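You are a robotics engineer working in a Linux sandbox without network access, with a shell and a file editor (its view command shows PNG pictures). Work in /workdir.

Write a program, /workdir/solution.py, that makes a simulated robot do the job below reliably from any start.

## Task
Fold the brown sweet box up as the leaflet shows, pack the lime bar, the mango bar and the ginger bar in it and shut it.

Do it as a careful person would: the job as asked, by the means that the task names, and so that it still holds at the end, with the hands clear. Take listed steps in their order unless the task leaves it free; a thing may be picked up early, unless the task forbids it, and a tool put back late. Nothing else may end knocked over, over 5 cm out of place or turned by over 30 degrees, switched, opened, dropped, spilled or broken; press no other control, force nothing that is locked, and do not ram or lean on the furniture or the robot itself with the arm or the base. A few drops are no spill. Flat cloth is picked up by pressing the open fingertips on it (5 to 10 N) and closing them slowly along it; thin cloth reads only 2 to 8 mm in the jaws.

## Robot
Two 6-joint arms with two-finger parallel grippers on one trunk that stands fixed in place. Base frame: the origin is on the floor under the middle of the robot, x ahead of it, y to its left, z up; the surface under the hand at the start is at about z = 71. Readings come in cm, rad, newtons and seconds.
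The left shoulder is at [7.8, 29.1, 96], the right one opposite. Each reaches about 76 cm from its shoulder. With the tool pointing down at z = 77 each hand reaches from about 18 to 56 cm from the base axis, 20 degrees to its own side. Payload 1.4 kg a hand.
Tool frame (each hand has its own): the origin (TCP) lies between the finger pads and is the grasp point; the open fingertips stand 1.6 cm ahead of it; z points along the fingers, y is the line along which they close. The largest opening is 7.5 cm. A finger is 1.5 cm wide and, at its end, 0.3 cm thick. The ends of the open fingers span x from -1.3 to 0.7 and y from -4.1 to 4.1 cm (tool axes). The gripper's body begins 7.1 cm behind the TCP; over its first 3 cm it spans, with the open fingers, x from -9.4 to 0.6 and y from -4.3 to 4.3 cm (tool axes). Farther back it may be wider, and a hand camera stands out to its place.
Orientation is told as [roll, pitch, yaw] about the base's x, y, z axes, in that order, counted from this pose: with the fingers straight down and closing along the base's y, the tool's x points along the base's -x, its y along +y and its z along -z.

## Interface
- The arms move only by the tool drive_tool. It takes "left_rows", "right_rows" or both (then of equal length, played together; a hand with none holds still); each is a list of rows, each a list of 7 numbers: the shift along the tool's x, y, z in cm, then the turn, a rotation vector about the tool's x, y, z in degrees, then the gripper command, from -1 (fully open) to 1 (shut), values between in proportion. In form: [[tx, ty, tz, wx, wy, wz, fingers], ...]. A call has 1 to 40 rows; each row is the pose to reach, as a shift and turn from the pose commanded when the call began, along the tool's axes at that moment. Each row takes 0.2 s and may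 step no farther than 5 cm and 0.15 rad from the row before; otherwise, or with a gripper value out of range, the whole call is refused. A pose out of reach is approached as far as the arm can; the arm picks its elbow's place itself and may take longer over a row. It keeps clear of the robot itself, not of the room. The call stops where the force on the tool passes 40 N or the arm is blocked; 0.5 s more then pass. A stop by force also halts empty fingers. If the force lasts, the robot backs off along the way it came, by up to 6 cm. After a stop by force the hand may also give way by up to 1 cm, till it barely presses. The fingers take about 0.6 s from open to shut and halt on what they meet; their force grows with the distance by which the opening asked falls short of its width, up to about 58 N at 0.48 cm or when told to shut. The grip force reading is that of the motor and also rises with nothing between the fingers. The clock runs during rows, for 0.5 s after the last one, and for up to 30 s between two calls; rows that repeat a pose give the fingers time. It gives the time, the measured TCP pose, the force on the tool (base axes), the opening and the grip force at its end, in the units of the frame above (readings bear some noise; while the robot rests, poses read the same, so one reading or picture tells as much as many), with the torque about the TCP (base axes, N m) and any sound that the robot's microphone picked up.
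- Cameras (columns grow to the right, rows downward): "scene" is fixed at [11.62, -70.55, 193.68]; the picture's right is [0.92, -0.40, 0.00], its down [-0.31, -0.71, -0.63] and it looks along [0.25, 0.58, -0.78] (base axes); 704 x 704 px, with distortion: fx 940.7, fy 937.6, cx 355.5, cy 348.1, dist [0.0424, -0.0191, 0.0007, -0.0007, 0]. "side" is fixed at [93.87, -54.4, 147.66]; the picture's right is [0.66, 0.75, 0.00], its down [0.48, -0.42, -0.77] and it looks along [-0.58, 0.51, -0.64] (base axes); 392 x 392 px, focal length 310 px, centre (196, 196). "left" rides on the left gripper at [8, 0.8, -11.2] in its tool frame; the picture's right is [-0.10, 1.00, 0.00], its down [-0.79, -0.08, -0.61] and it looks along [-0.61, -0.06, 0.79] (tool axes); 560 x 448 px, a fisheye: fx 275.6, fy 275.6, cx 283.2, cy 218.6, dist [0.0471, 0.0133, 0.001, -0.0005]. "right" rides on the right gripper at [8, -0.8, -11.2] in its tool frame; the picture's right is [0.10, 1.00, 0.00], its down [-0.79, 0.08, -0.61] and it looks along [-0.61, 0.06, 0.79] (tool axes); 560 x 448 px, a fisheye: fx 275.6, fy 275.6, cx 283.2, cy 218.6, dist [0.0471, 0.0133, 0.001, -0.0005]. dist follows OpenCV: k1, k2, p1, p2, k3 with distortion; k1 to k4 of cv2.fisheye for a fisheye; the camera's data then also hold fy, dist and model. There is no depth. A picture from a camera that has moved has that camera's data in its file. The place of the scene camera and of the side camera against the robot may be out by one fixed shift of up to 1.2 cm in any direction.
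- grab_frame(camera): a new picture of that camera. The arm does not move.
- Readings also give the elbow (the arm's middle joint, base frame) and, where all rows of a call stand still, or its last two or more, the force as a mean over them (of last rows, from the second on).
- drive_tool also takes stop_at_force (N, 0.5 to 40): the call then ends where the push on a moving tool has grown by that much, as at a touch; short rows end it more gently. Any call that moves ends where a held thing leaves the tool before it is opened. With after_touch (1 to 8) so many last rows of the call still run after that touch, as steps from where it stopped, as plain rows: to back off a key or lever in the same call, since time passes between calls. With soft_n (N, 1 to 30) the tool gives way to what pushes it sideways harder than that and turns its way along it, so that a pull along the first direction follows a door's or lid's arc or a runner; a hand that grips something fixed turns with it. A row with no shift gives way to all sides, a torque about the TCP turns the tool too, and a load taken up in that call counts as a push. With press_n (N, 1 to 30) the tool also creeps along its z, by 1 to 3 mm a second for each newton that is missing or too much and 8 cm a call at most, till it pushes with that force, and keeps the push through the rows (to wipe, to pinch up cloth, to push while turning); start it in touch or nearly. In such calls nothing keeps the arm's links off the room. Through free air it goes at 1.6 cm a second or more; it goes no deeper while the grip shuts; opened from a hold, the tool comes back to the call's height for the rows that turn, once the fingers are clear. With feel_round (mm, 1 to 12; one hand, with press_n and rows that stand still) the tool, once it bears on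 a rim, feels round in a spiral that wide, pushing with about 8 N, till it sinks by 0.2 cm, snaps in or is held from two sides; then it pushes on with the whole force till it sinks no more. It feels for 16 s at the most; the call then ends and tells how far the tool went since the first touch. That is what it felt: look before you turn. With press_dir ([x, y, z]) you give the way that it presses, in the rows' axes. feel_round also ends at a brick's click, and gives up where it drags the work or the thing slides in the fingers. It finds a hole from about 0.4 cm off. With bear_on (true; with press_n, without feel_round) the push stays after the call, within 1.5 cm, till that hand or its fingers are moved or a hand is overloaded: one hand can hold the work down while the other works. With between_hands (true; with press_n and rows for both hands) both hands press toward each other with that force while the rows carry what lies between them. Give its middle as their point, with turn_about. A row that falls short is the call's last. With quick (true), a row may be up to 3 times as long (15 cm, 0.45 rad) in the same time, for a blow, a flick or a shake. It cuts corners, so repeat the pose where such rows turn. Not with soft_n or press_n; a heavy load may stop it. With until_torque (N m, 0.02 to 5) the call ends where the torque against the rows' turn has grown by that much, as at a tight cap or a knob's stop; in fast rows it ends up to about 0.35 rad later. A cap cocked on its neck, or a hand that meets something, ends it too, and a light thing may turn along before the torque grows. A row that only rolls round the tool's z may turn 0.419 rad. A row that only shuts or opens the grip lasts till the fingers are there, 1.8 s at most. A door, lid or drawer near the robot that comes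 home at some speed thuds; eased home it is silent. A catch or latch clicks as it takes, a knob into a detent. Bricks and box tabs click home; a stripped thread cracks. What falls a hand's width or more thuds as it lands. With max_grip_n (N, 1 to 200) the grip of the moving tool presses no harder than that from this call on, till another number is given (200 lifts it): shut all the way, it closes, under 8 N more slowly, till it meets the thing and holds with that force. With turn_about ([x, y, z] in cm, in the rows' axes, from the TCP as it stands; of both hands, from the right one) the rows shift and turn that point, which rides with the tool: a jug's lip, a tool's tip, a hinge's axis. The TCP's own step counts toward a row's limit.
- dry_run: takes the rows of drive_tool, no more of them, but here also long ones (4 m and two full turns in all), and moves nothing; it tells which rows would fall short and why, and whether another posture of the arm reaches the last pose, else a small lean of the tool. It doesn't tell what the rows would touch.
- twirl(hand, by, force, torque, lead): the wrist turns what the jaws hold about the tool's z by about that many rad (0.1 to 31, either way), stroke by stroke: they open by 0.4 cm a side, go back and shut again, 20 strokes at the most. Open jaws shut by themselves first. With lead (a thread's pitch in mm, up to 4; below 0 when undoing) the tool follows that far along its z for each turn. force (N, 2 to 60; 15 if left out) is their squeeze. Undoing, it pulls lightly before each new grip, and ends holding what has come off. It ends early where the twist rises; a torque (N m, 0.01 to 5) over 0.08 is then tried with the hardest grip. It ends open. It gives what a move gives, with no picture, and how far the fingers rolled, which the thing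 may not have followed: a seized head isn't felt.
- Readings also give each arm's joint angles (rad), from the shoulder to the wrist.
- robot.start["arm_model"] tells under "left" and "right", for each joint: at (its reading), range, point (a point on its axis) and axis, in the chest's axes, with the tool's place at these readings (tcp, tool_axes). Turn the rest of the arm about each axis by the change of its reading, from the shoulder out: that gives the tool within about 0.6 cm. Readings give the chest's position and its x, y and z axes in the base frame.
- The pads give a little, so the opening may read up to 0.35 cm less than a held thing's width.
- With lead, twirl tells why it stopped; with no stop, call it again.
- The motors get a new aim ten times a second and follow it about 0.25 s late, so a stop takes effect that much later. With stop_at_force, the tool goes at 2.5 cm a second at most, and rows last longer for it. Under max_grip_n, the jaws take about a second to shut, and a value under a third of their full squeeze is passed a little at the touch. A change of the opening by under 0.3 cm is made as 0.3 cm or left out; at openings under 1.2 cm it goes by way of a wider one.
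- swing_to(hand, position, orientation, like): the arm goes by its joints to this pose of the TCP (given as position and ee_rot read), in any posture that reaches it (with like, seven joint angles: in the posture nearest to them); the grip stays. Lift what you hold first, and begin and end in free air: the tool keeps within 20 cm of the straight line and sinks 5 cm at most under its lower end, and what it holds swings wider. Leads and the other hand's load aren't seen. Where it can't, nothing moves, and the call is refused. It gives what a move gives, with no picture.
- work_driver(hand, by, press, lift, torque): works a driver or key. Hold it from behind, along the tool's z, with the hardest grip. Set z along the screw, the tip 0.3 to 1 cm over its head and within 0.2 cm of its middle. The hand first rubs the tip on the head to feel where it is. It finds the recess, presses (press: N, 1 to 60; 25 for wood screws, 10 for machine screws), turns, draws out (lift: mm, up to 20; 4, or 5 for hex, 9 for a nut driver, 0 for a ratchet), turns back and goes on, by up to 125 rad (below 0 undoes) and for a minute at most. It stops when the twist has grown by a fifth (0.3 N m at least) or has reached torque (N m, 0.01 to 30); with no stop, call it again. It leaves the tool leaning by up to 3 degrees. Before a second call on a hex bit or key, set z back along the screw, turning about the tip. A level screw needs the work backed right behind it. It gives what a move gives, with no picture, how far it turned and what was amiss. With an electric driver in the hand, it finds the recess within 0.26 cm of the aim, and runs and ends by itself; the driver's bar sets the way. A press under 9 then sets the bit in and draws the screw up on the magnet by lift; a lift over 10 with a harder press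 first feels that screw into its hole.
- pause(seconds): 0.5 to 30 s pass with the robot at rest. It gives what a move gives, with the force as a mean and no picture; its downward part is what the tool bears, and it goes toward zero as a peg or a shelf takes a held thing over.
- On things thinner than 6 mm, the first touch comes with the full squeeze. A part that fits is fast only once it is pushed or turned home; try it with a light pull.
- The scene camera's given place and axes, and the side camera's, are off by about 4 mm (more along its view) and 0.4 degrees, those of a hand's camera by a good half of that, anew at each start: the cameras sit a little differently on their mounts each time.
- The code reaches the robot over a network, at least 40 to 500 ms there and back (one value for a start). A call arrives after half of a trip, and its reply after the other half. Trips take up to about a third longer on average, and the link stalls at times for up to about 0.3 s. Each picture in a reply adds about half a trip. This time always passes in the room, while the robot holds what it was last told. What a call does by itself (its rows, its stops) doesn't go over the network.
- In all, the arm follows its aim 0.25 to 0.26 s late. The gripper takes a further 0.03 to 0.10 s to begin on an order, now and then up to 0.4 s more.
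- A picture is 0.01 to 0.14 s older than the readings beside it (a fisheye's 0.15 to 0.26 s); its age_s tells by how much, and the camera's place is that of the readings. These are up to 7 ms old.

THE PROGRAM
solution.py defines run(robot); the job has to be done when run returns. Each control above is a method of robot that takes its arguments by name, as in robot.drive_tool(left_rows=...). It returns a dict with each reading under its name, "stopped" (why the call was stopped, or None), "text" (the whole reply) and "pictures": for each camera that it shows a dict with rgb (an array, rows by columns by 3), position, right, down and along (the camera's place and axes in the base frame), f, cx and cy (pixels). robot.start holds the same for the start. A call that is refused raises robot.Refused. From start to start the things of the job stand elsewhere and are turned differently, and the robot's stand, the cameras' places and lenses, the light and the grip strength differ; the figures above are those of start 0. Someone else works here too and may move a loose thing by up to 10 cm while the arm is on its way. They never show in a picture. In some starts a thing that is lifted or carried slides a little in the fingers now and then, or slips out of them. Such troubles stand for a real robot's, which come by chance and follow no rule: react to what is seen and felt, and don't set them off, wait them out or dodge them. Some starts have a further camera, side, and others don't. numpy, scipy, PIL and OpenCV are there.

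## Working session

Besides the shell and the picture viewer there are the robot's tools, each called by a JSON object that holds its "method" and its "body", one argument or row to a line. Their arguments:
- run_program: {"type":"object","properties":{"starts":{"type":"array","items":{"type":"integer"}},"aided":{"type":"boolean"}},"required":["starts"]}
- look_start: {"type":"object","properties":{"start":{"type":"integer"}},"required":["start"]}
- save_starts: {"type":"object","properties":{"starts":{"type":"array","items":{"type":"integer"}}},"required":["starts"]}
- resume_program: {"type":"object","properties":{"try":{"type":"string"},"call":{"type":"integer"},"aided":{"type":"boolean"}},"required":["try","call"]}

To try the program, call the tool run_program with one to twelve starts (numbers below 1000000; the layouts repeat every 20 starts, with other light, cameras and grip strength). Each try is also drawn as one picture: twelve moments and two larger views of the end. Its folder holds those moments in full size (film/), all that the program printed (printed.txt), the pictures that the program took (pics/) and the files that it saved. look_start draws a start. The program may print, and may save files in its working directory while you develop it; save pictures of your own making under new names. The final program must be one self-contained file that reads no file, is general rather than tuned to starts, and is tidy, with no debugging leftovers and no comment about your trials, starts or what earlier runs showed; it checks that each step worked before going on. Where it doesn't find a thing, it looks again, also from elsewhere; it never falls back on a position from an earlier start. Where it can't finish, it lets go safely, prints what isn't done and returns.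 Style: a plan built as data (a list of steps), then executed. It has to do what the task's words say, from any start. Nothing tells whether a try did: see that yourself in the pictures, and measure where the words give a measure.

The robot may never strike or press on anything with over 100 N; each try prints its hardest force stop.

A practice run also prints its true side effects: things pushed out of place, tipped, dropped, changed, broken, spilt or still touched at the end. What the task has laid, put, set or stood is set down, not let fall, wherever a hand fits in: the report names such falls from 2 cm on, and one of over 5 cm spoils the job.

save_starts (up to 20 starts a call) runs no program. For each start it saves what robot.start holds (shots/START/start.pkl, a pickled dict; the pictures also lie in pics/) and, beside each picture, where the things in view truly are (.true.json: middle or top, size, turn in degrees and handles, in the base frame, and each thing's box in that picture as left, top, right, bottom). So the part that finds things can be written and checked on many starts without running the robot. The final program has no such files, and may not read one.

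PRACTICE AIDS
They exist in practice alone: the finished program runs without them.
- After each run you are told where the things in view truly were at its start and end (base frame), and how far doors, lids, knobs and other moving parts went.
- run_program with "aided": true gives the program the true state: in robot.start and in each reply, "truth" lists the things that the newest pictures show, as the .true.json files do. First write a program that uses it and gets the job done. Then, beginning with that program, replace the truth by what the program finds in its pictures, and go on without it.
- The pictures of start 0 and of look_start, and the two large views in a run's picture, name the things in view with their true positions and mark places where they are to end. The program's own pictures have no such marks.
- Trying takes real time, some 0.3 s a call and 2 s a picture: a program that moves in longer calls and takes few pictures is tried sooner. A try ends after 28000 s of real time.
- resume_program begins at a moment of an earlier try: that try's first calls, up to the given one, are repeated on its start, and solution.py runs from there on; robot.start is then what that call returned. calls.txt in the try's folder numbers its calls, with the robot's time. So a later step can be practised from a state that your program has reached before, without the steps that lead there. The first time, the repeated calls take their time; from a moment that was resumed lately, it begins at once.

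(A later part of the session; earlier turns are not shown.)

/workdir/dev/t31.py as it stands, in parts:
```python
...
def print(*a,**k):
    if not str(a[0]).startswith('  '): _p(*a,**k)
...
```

View /workdir/v/a.png

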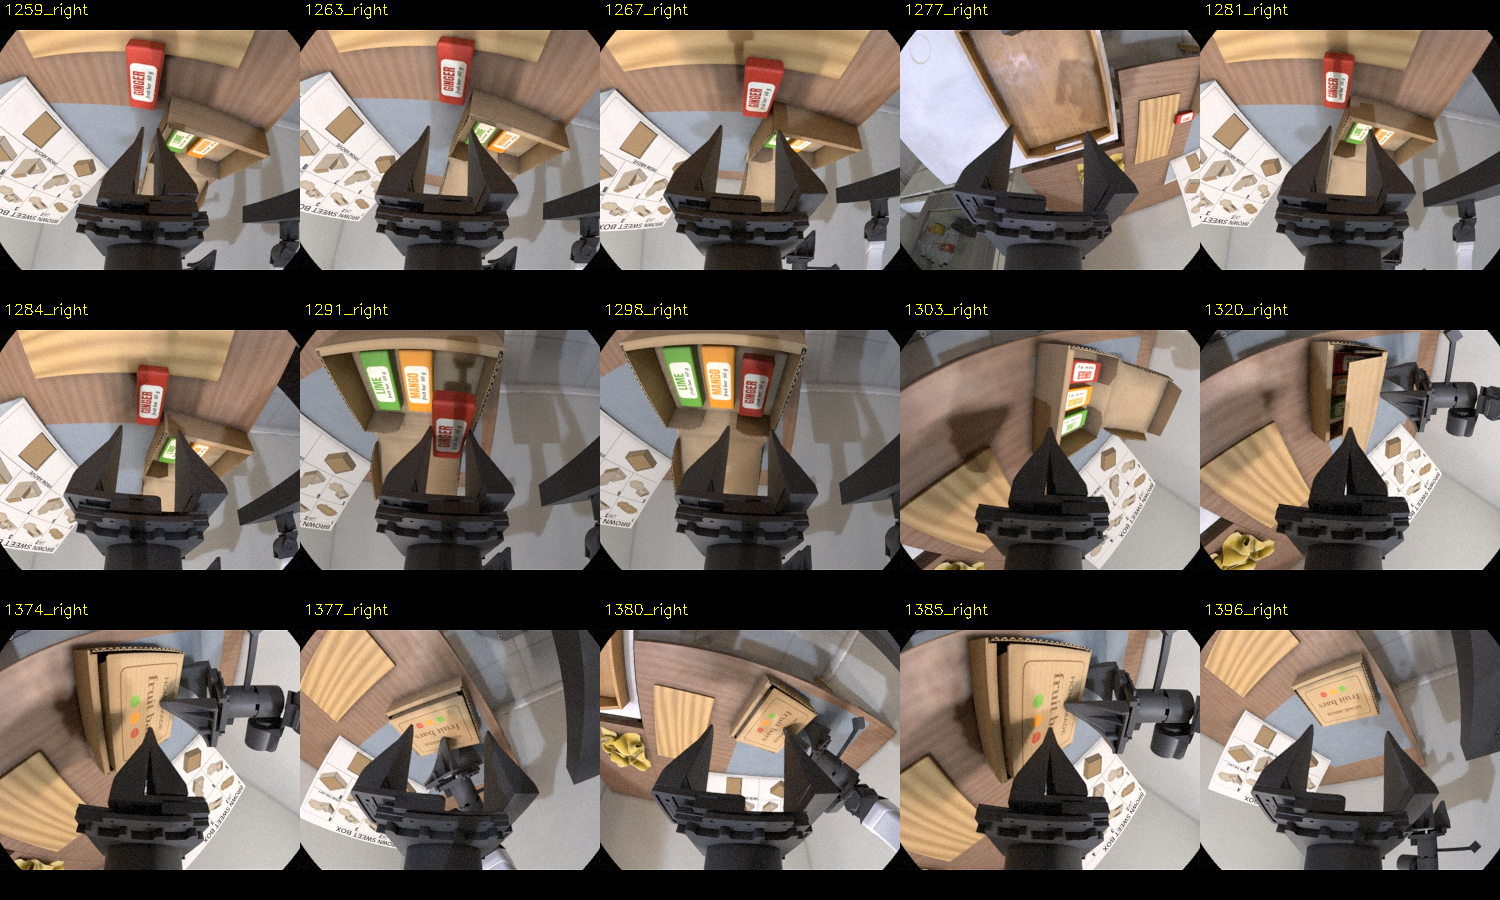

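```bash
cd /workdir && cat > /tmp/chk.py <<'E'
import glob,os,re,numpy as np,cv2,json
rows=[]
for s in range(64,76):
    if s==72: continue
    fs=sorted(glob.glob(f'runs/086_start{s}/pics/*_right.png'),key=lambda f:int(os.path.basename(f).split('_')[0]))
    ns=[int(os.path.basename(f).split('_')[0]) for f in fs]
    # packing phase begins after the last long gap in right pictures
    g=max(i for i in range(1,len(ns)) if ns[i]-ns[i-1]>150)
    print(s,len(ns)-g,ns[g:])
    rows.append((s,fs[g:]))
for k,part in enumerate((rows[:4],rows[4:8],rows[8:])):
    out=[]
    for s,fs in part:
        ims=[]
        for f in fs[1:25]:
            im=cv2.resize(cv2.imread(f)[:330,90:490],(160,132))
            cv2.putText(im,f'{s}:'+os.path.basename(f).split('_')[0],(2,12),0,0.42,(0,255,255),1)
            ims.append(im)
        ims+= [np.zeros_like(ims[0])]*(24-len(ims))
        out+= [np.hstack(ims[:12]),np.hstack(ims[12:]),np.full((6,1920,3),255,np.uint8)]
    cv2.imwrite(f'v/p{k}.png',np.vstack(out))
E
python3 /tmp/chk.py
```

```text
64 28 [1102, 1133, 1136, 1139, 1146, 1149, 1155, 1163, 1165, 1168, 1172, 1178, 1188, 1190, 1193, 1197, 1204, 1209, 1217, 1221, 1228, 1232, 1238, 1245, 1250, 1267, 1316, 1327]
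65 24 [1126, 1158, 1161, 1164, 1170, 1179, 1181, 1184, 1188, 1196, 1205, 1207, 1210, 1214, 1221, 1225, 1232, 1238, 1244, 1251, 1257, 1272, 1310, 1321]
66 29 [1160, 1191, 1194, 1198, 1204, 1211, 1213, 1216, 1220, 1226, 1233, 1235, 1238, 1242, 1248, 1255, 1261, 1275, 1317, 1320, 1323, 1327, 1330, 1335, 1338, 1344, 1347, 1371, 1379]
67 20 [1068, 1100, 1103, 1106, 1112, 1119, 1121, 1124, 1128, 1134, 1141, 1143, 1146, 1152, 1158, 1165, 1170, 1187, 1235, 1246]
68 20 [1044, 1077, 1080, 1083, 1089, 1096, 1098, 1101, 1105, 1112, 1120, 1122, 1125, 1129, 1135, 1144, 1149, 1165, 1207, 1218]
69 20 [1065, 1097, 1100, 1103, 1109, 1116, 1118, 1121, 1125, 1132, 1141, 1143, 1146, 1150, 1156, 1163, 1168, 1184, 1232, 1243]
70 20 [955, 987, 990, 993, 999, 1006, 1008, 1011, 1015, 1021, 1029, 1031, 1034, 1038, 1045, 1052, 1057, 1073, 1120, 1131]
71 22 [948, 980, 983, 986, 994, 1002, 1004, 1007, 1011, 1017, 1024, 1026, 1029, 1033, 1039, 1047, 1052, 1068, 1112, 1116, 1121, 1132]
73 28 [1042, 1074, 1077, 1080, 1087, 1096, 1098, 1101, 1106, 1112, 1121, 1123, 1126, 1130, 1138, 1142, 1150, 1154, 1160, 1164, 1168, 1172, 1178, 1187, 1192, 1206, 1253, 1264]
74 23 [1092, 1125, 1128, 1131, 1138, 1145, 1147, 1150, 1154, 1161, 1168, 1170, 1173, 1177, 1183, 1190, 1195, 1210, 1264, 1267, 1270, 1275, 1287]
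75 21 [1171, 1203, 1206, 1209, 1212, 1218, 1226, 1228, 1231, 1236, 1242, 1249, 1251, 1254, 1258, 1264, 1272, 1277, 1294, 1341, 1352]
```

View /workdir/v/p0.png

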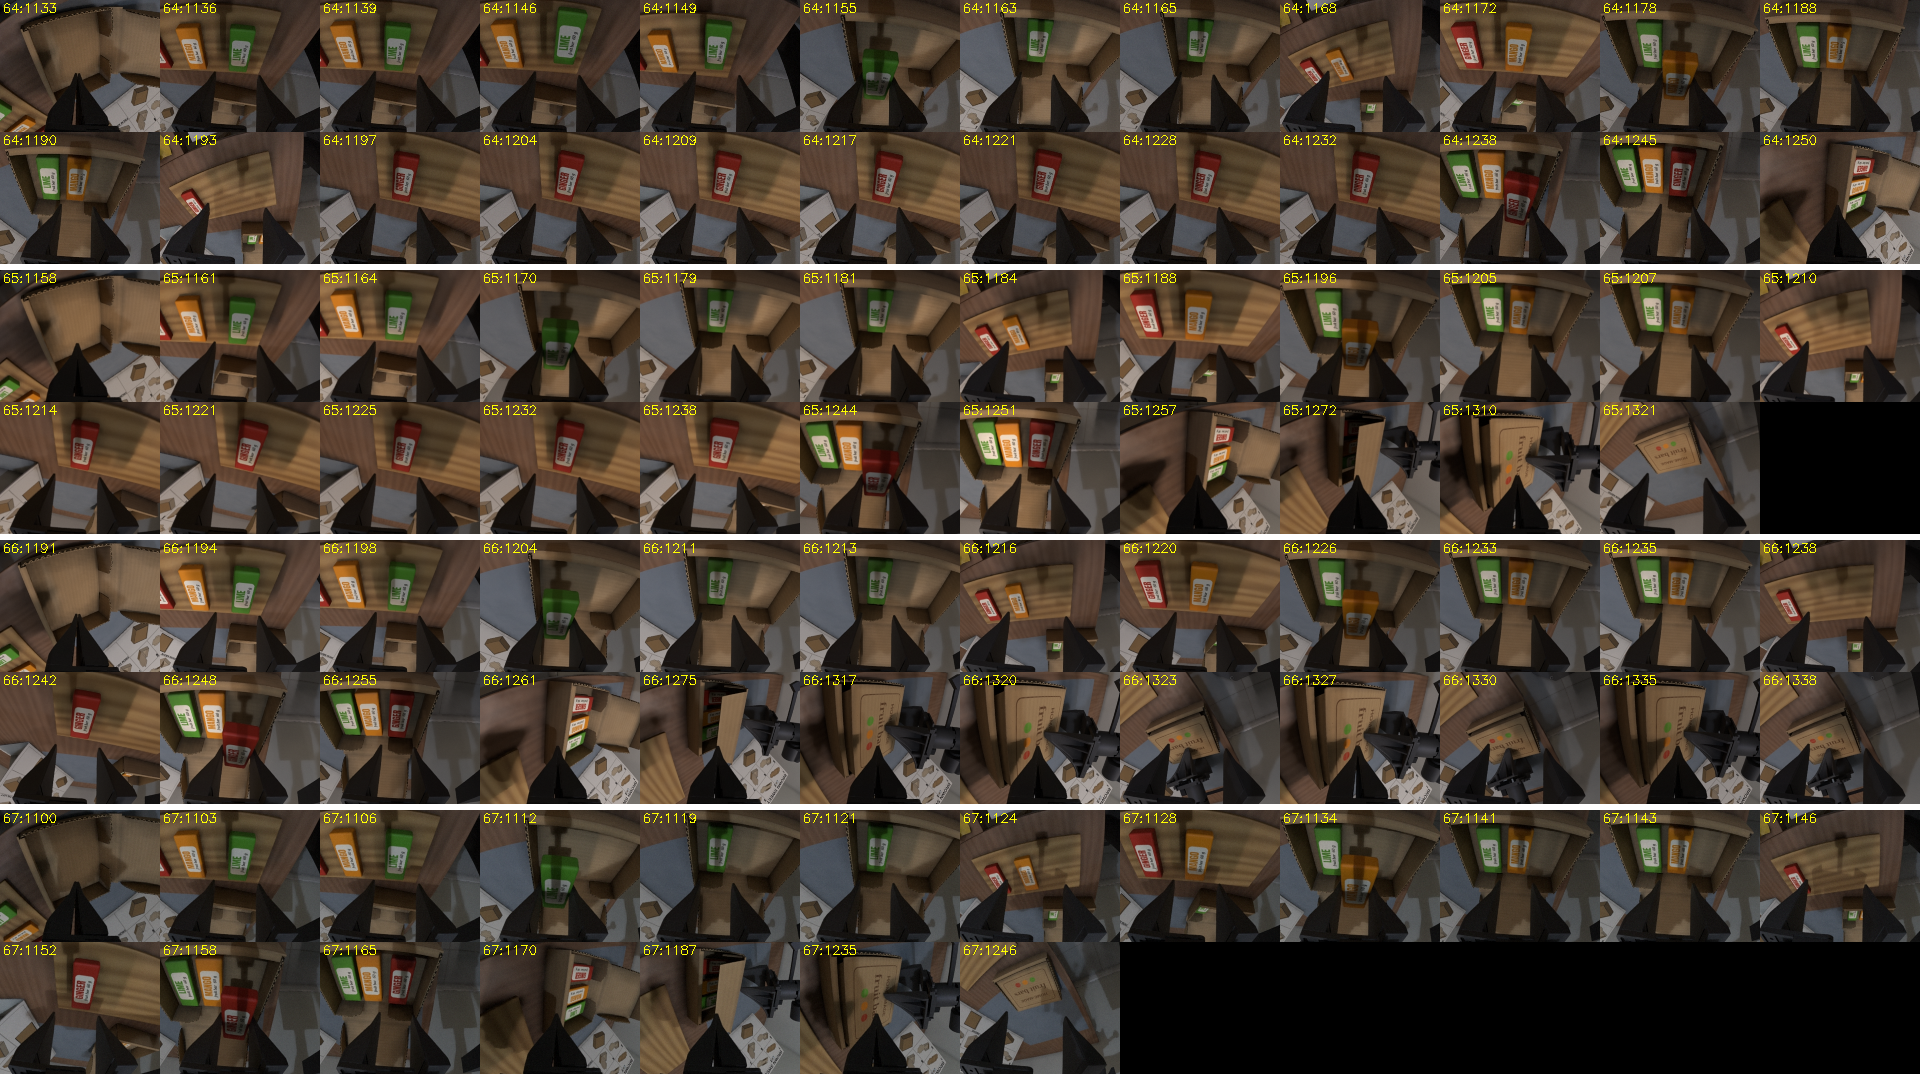

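View /workdir/v/p1.png

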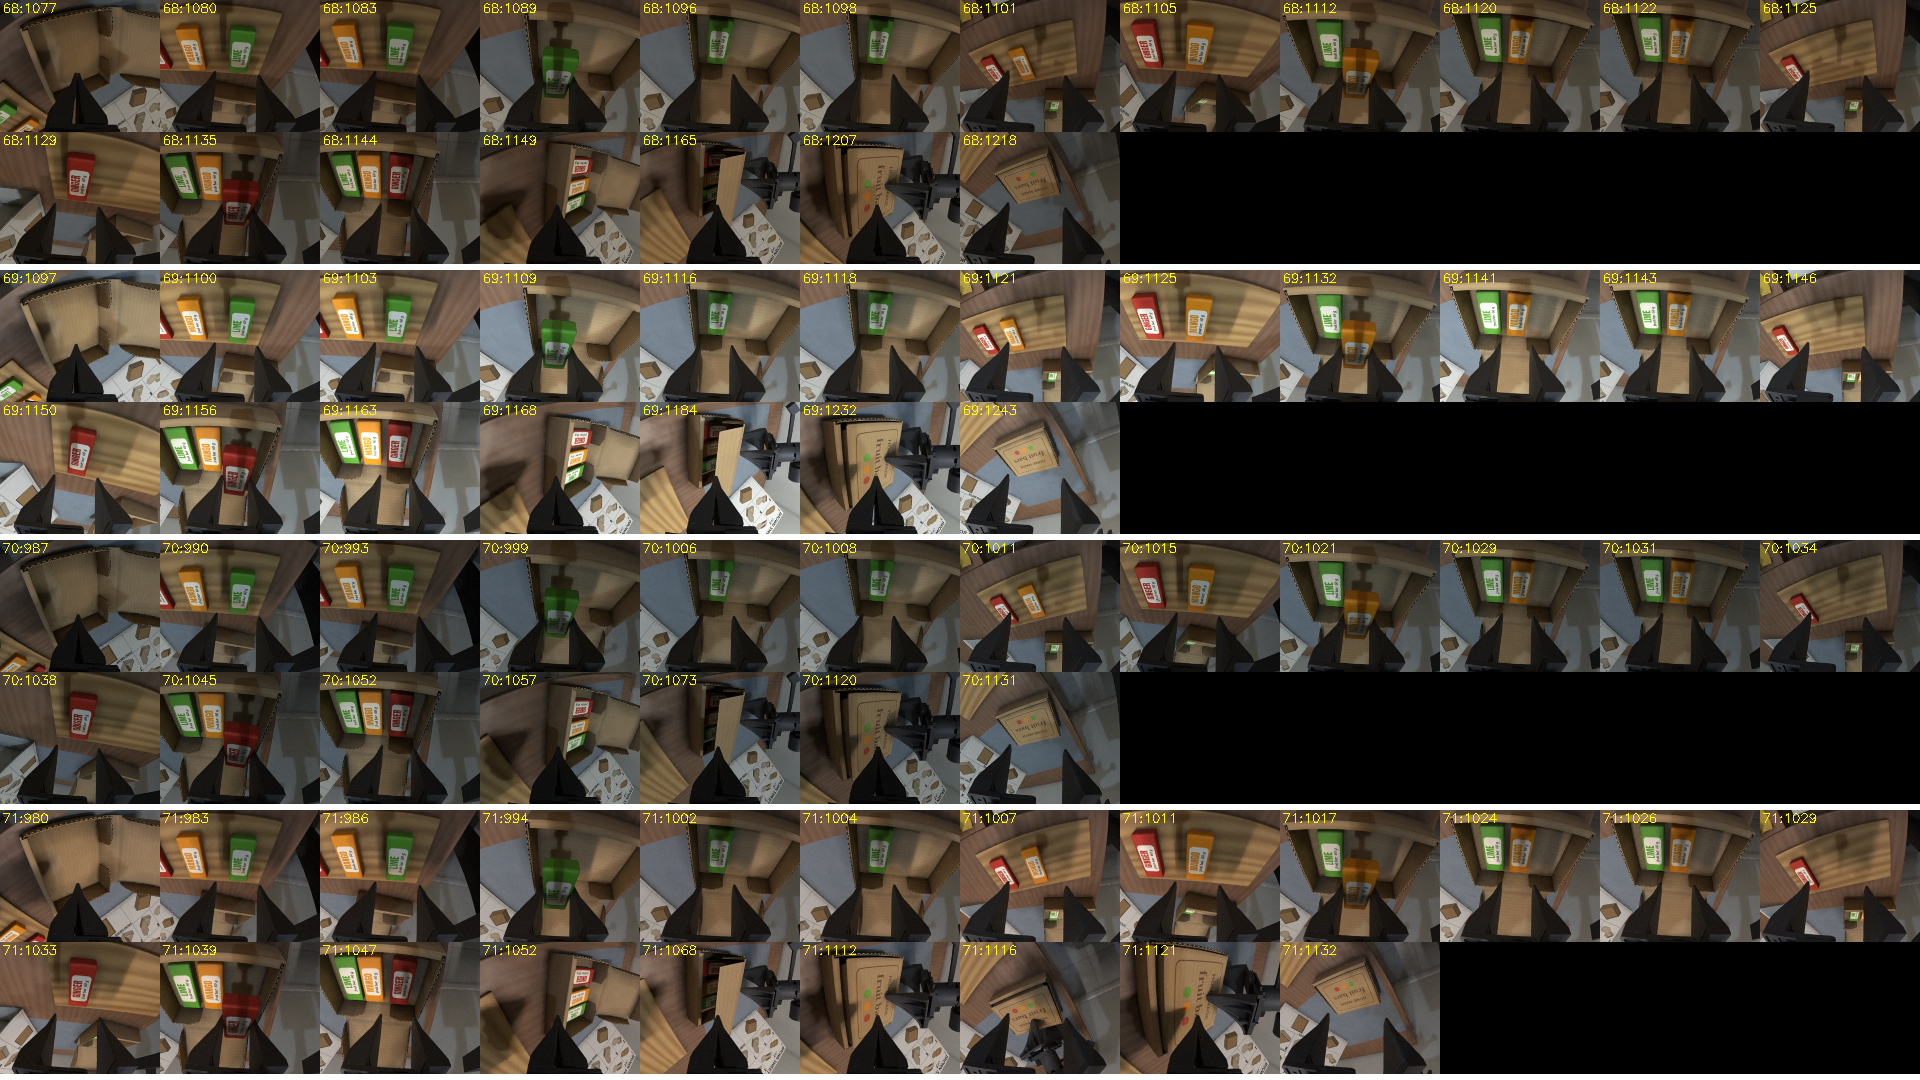

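View /workdir/v/p2.png

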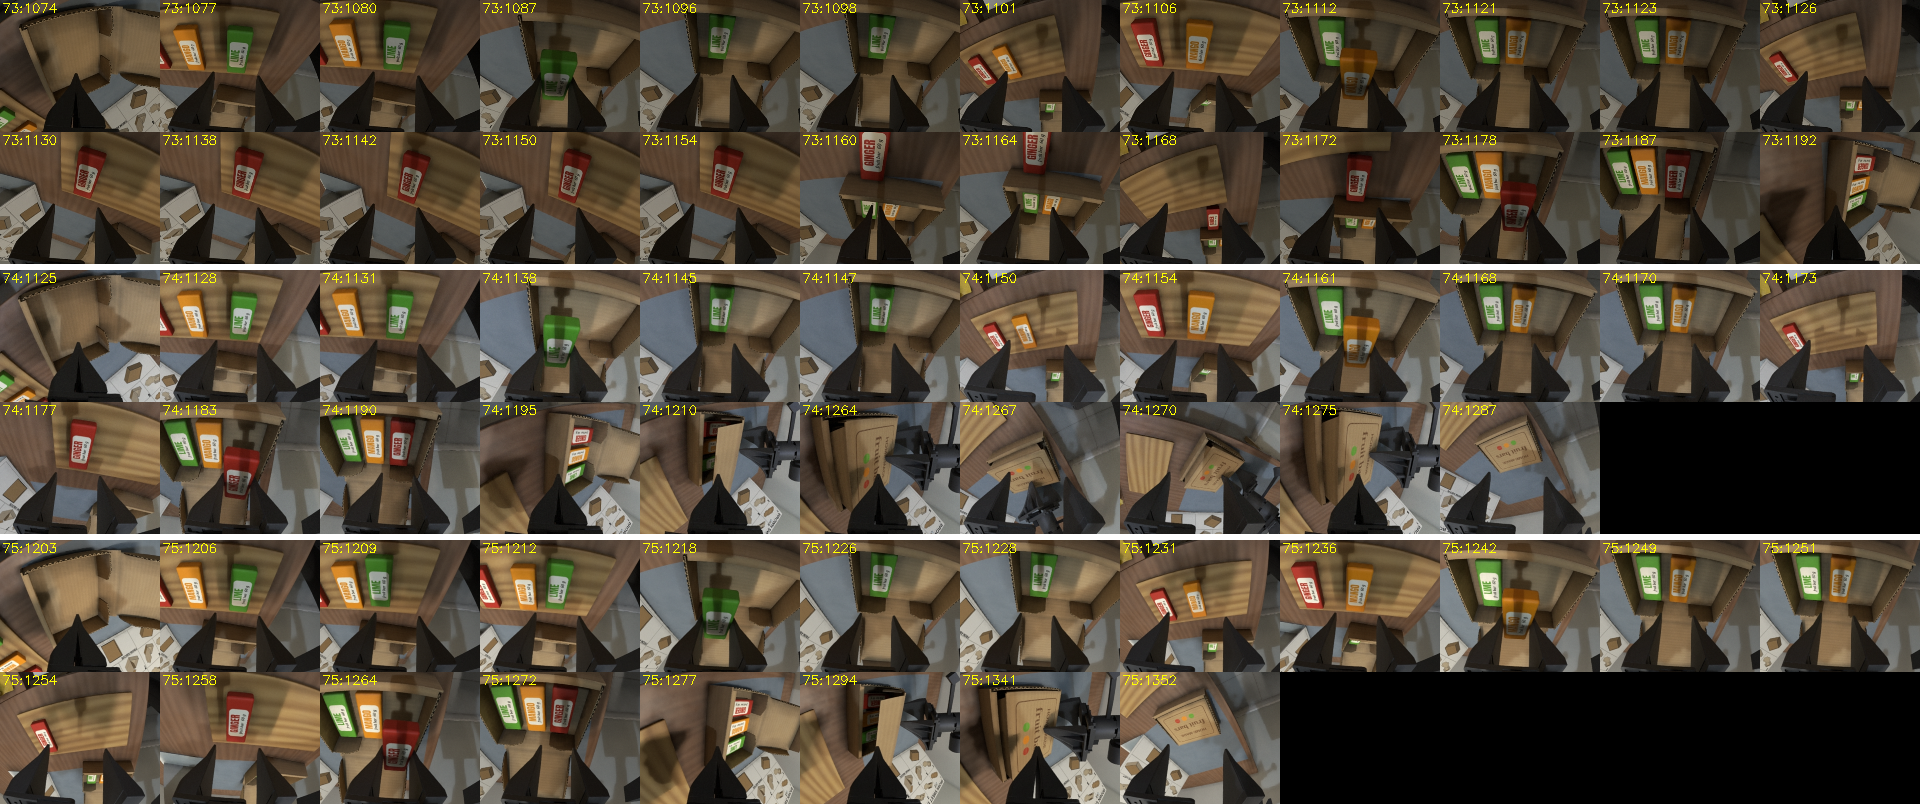

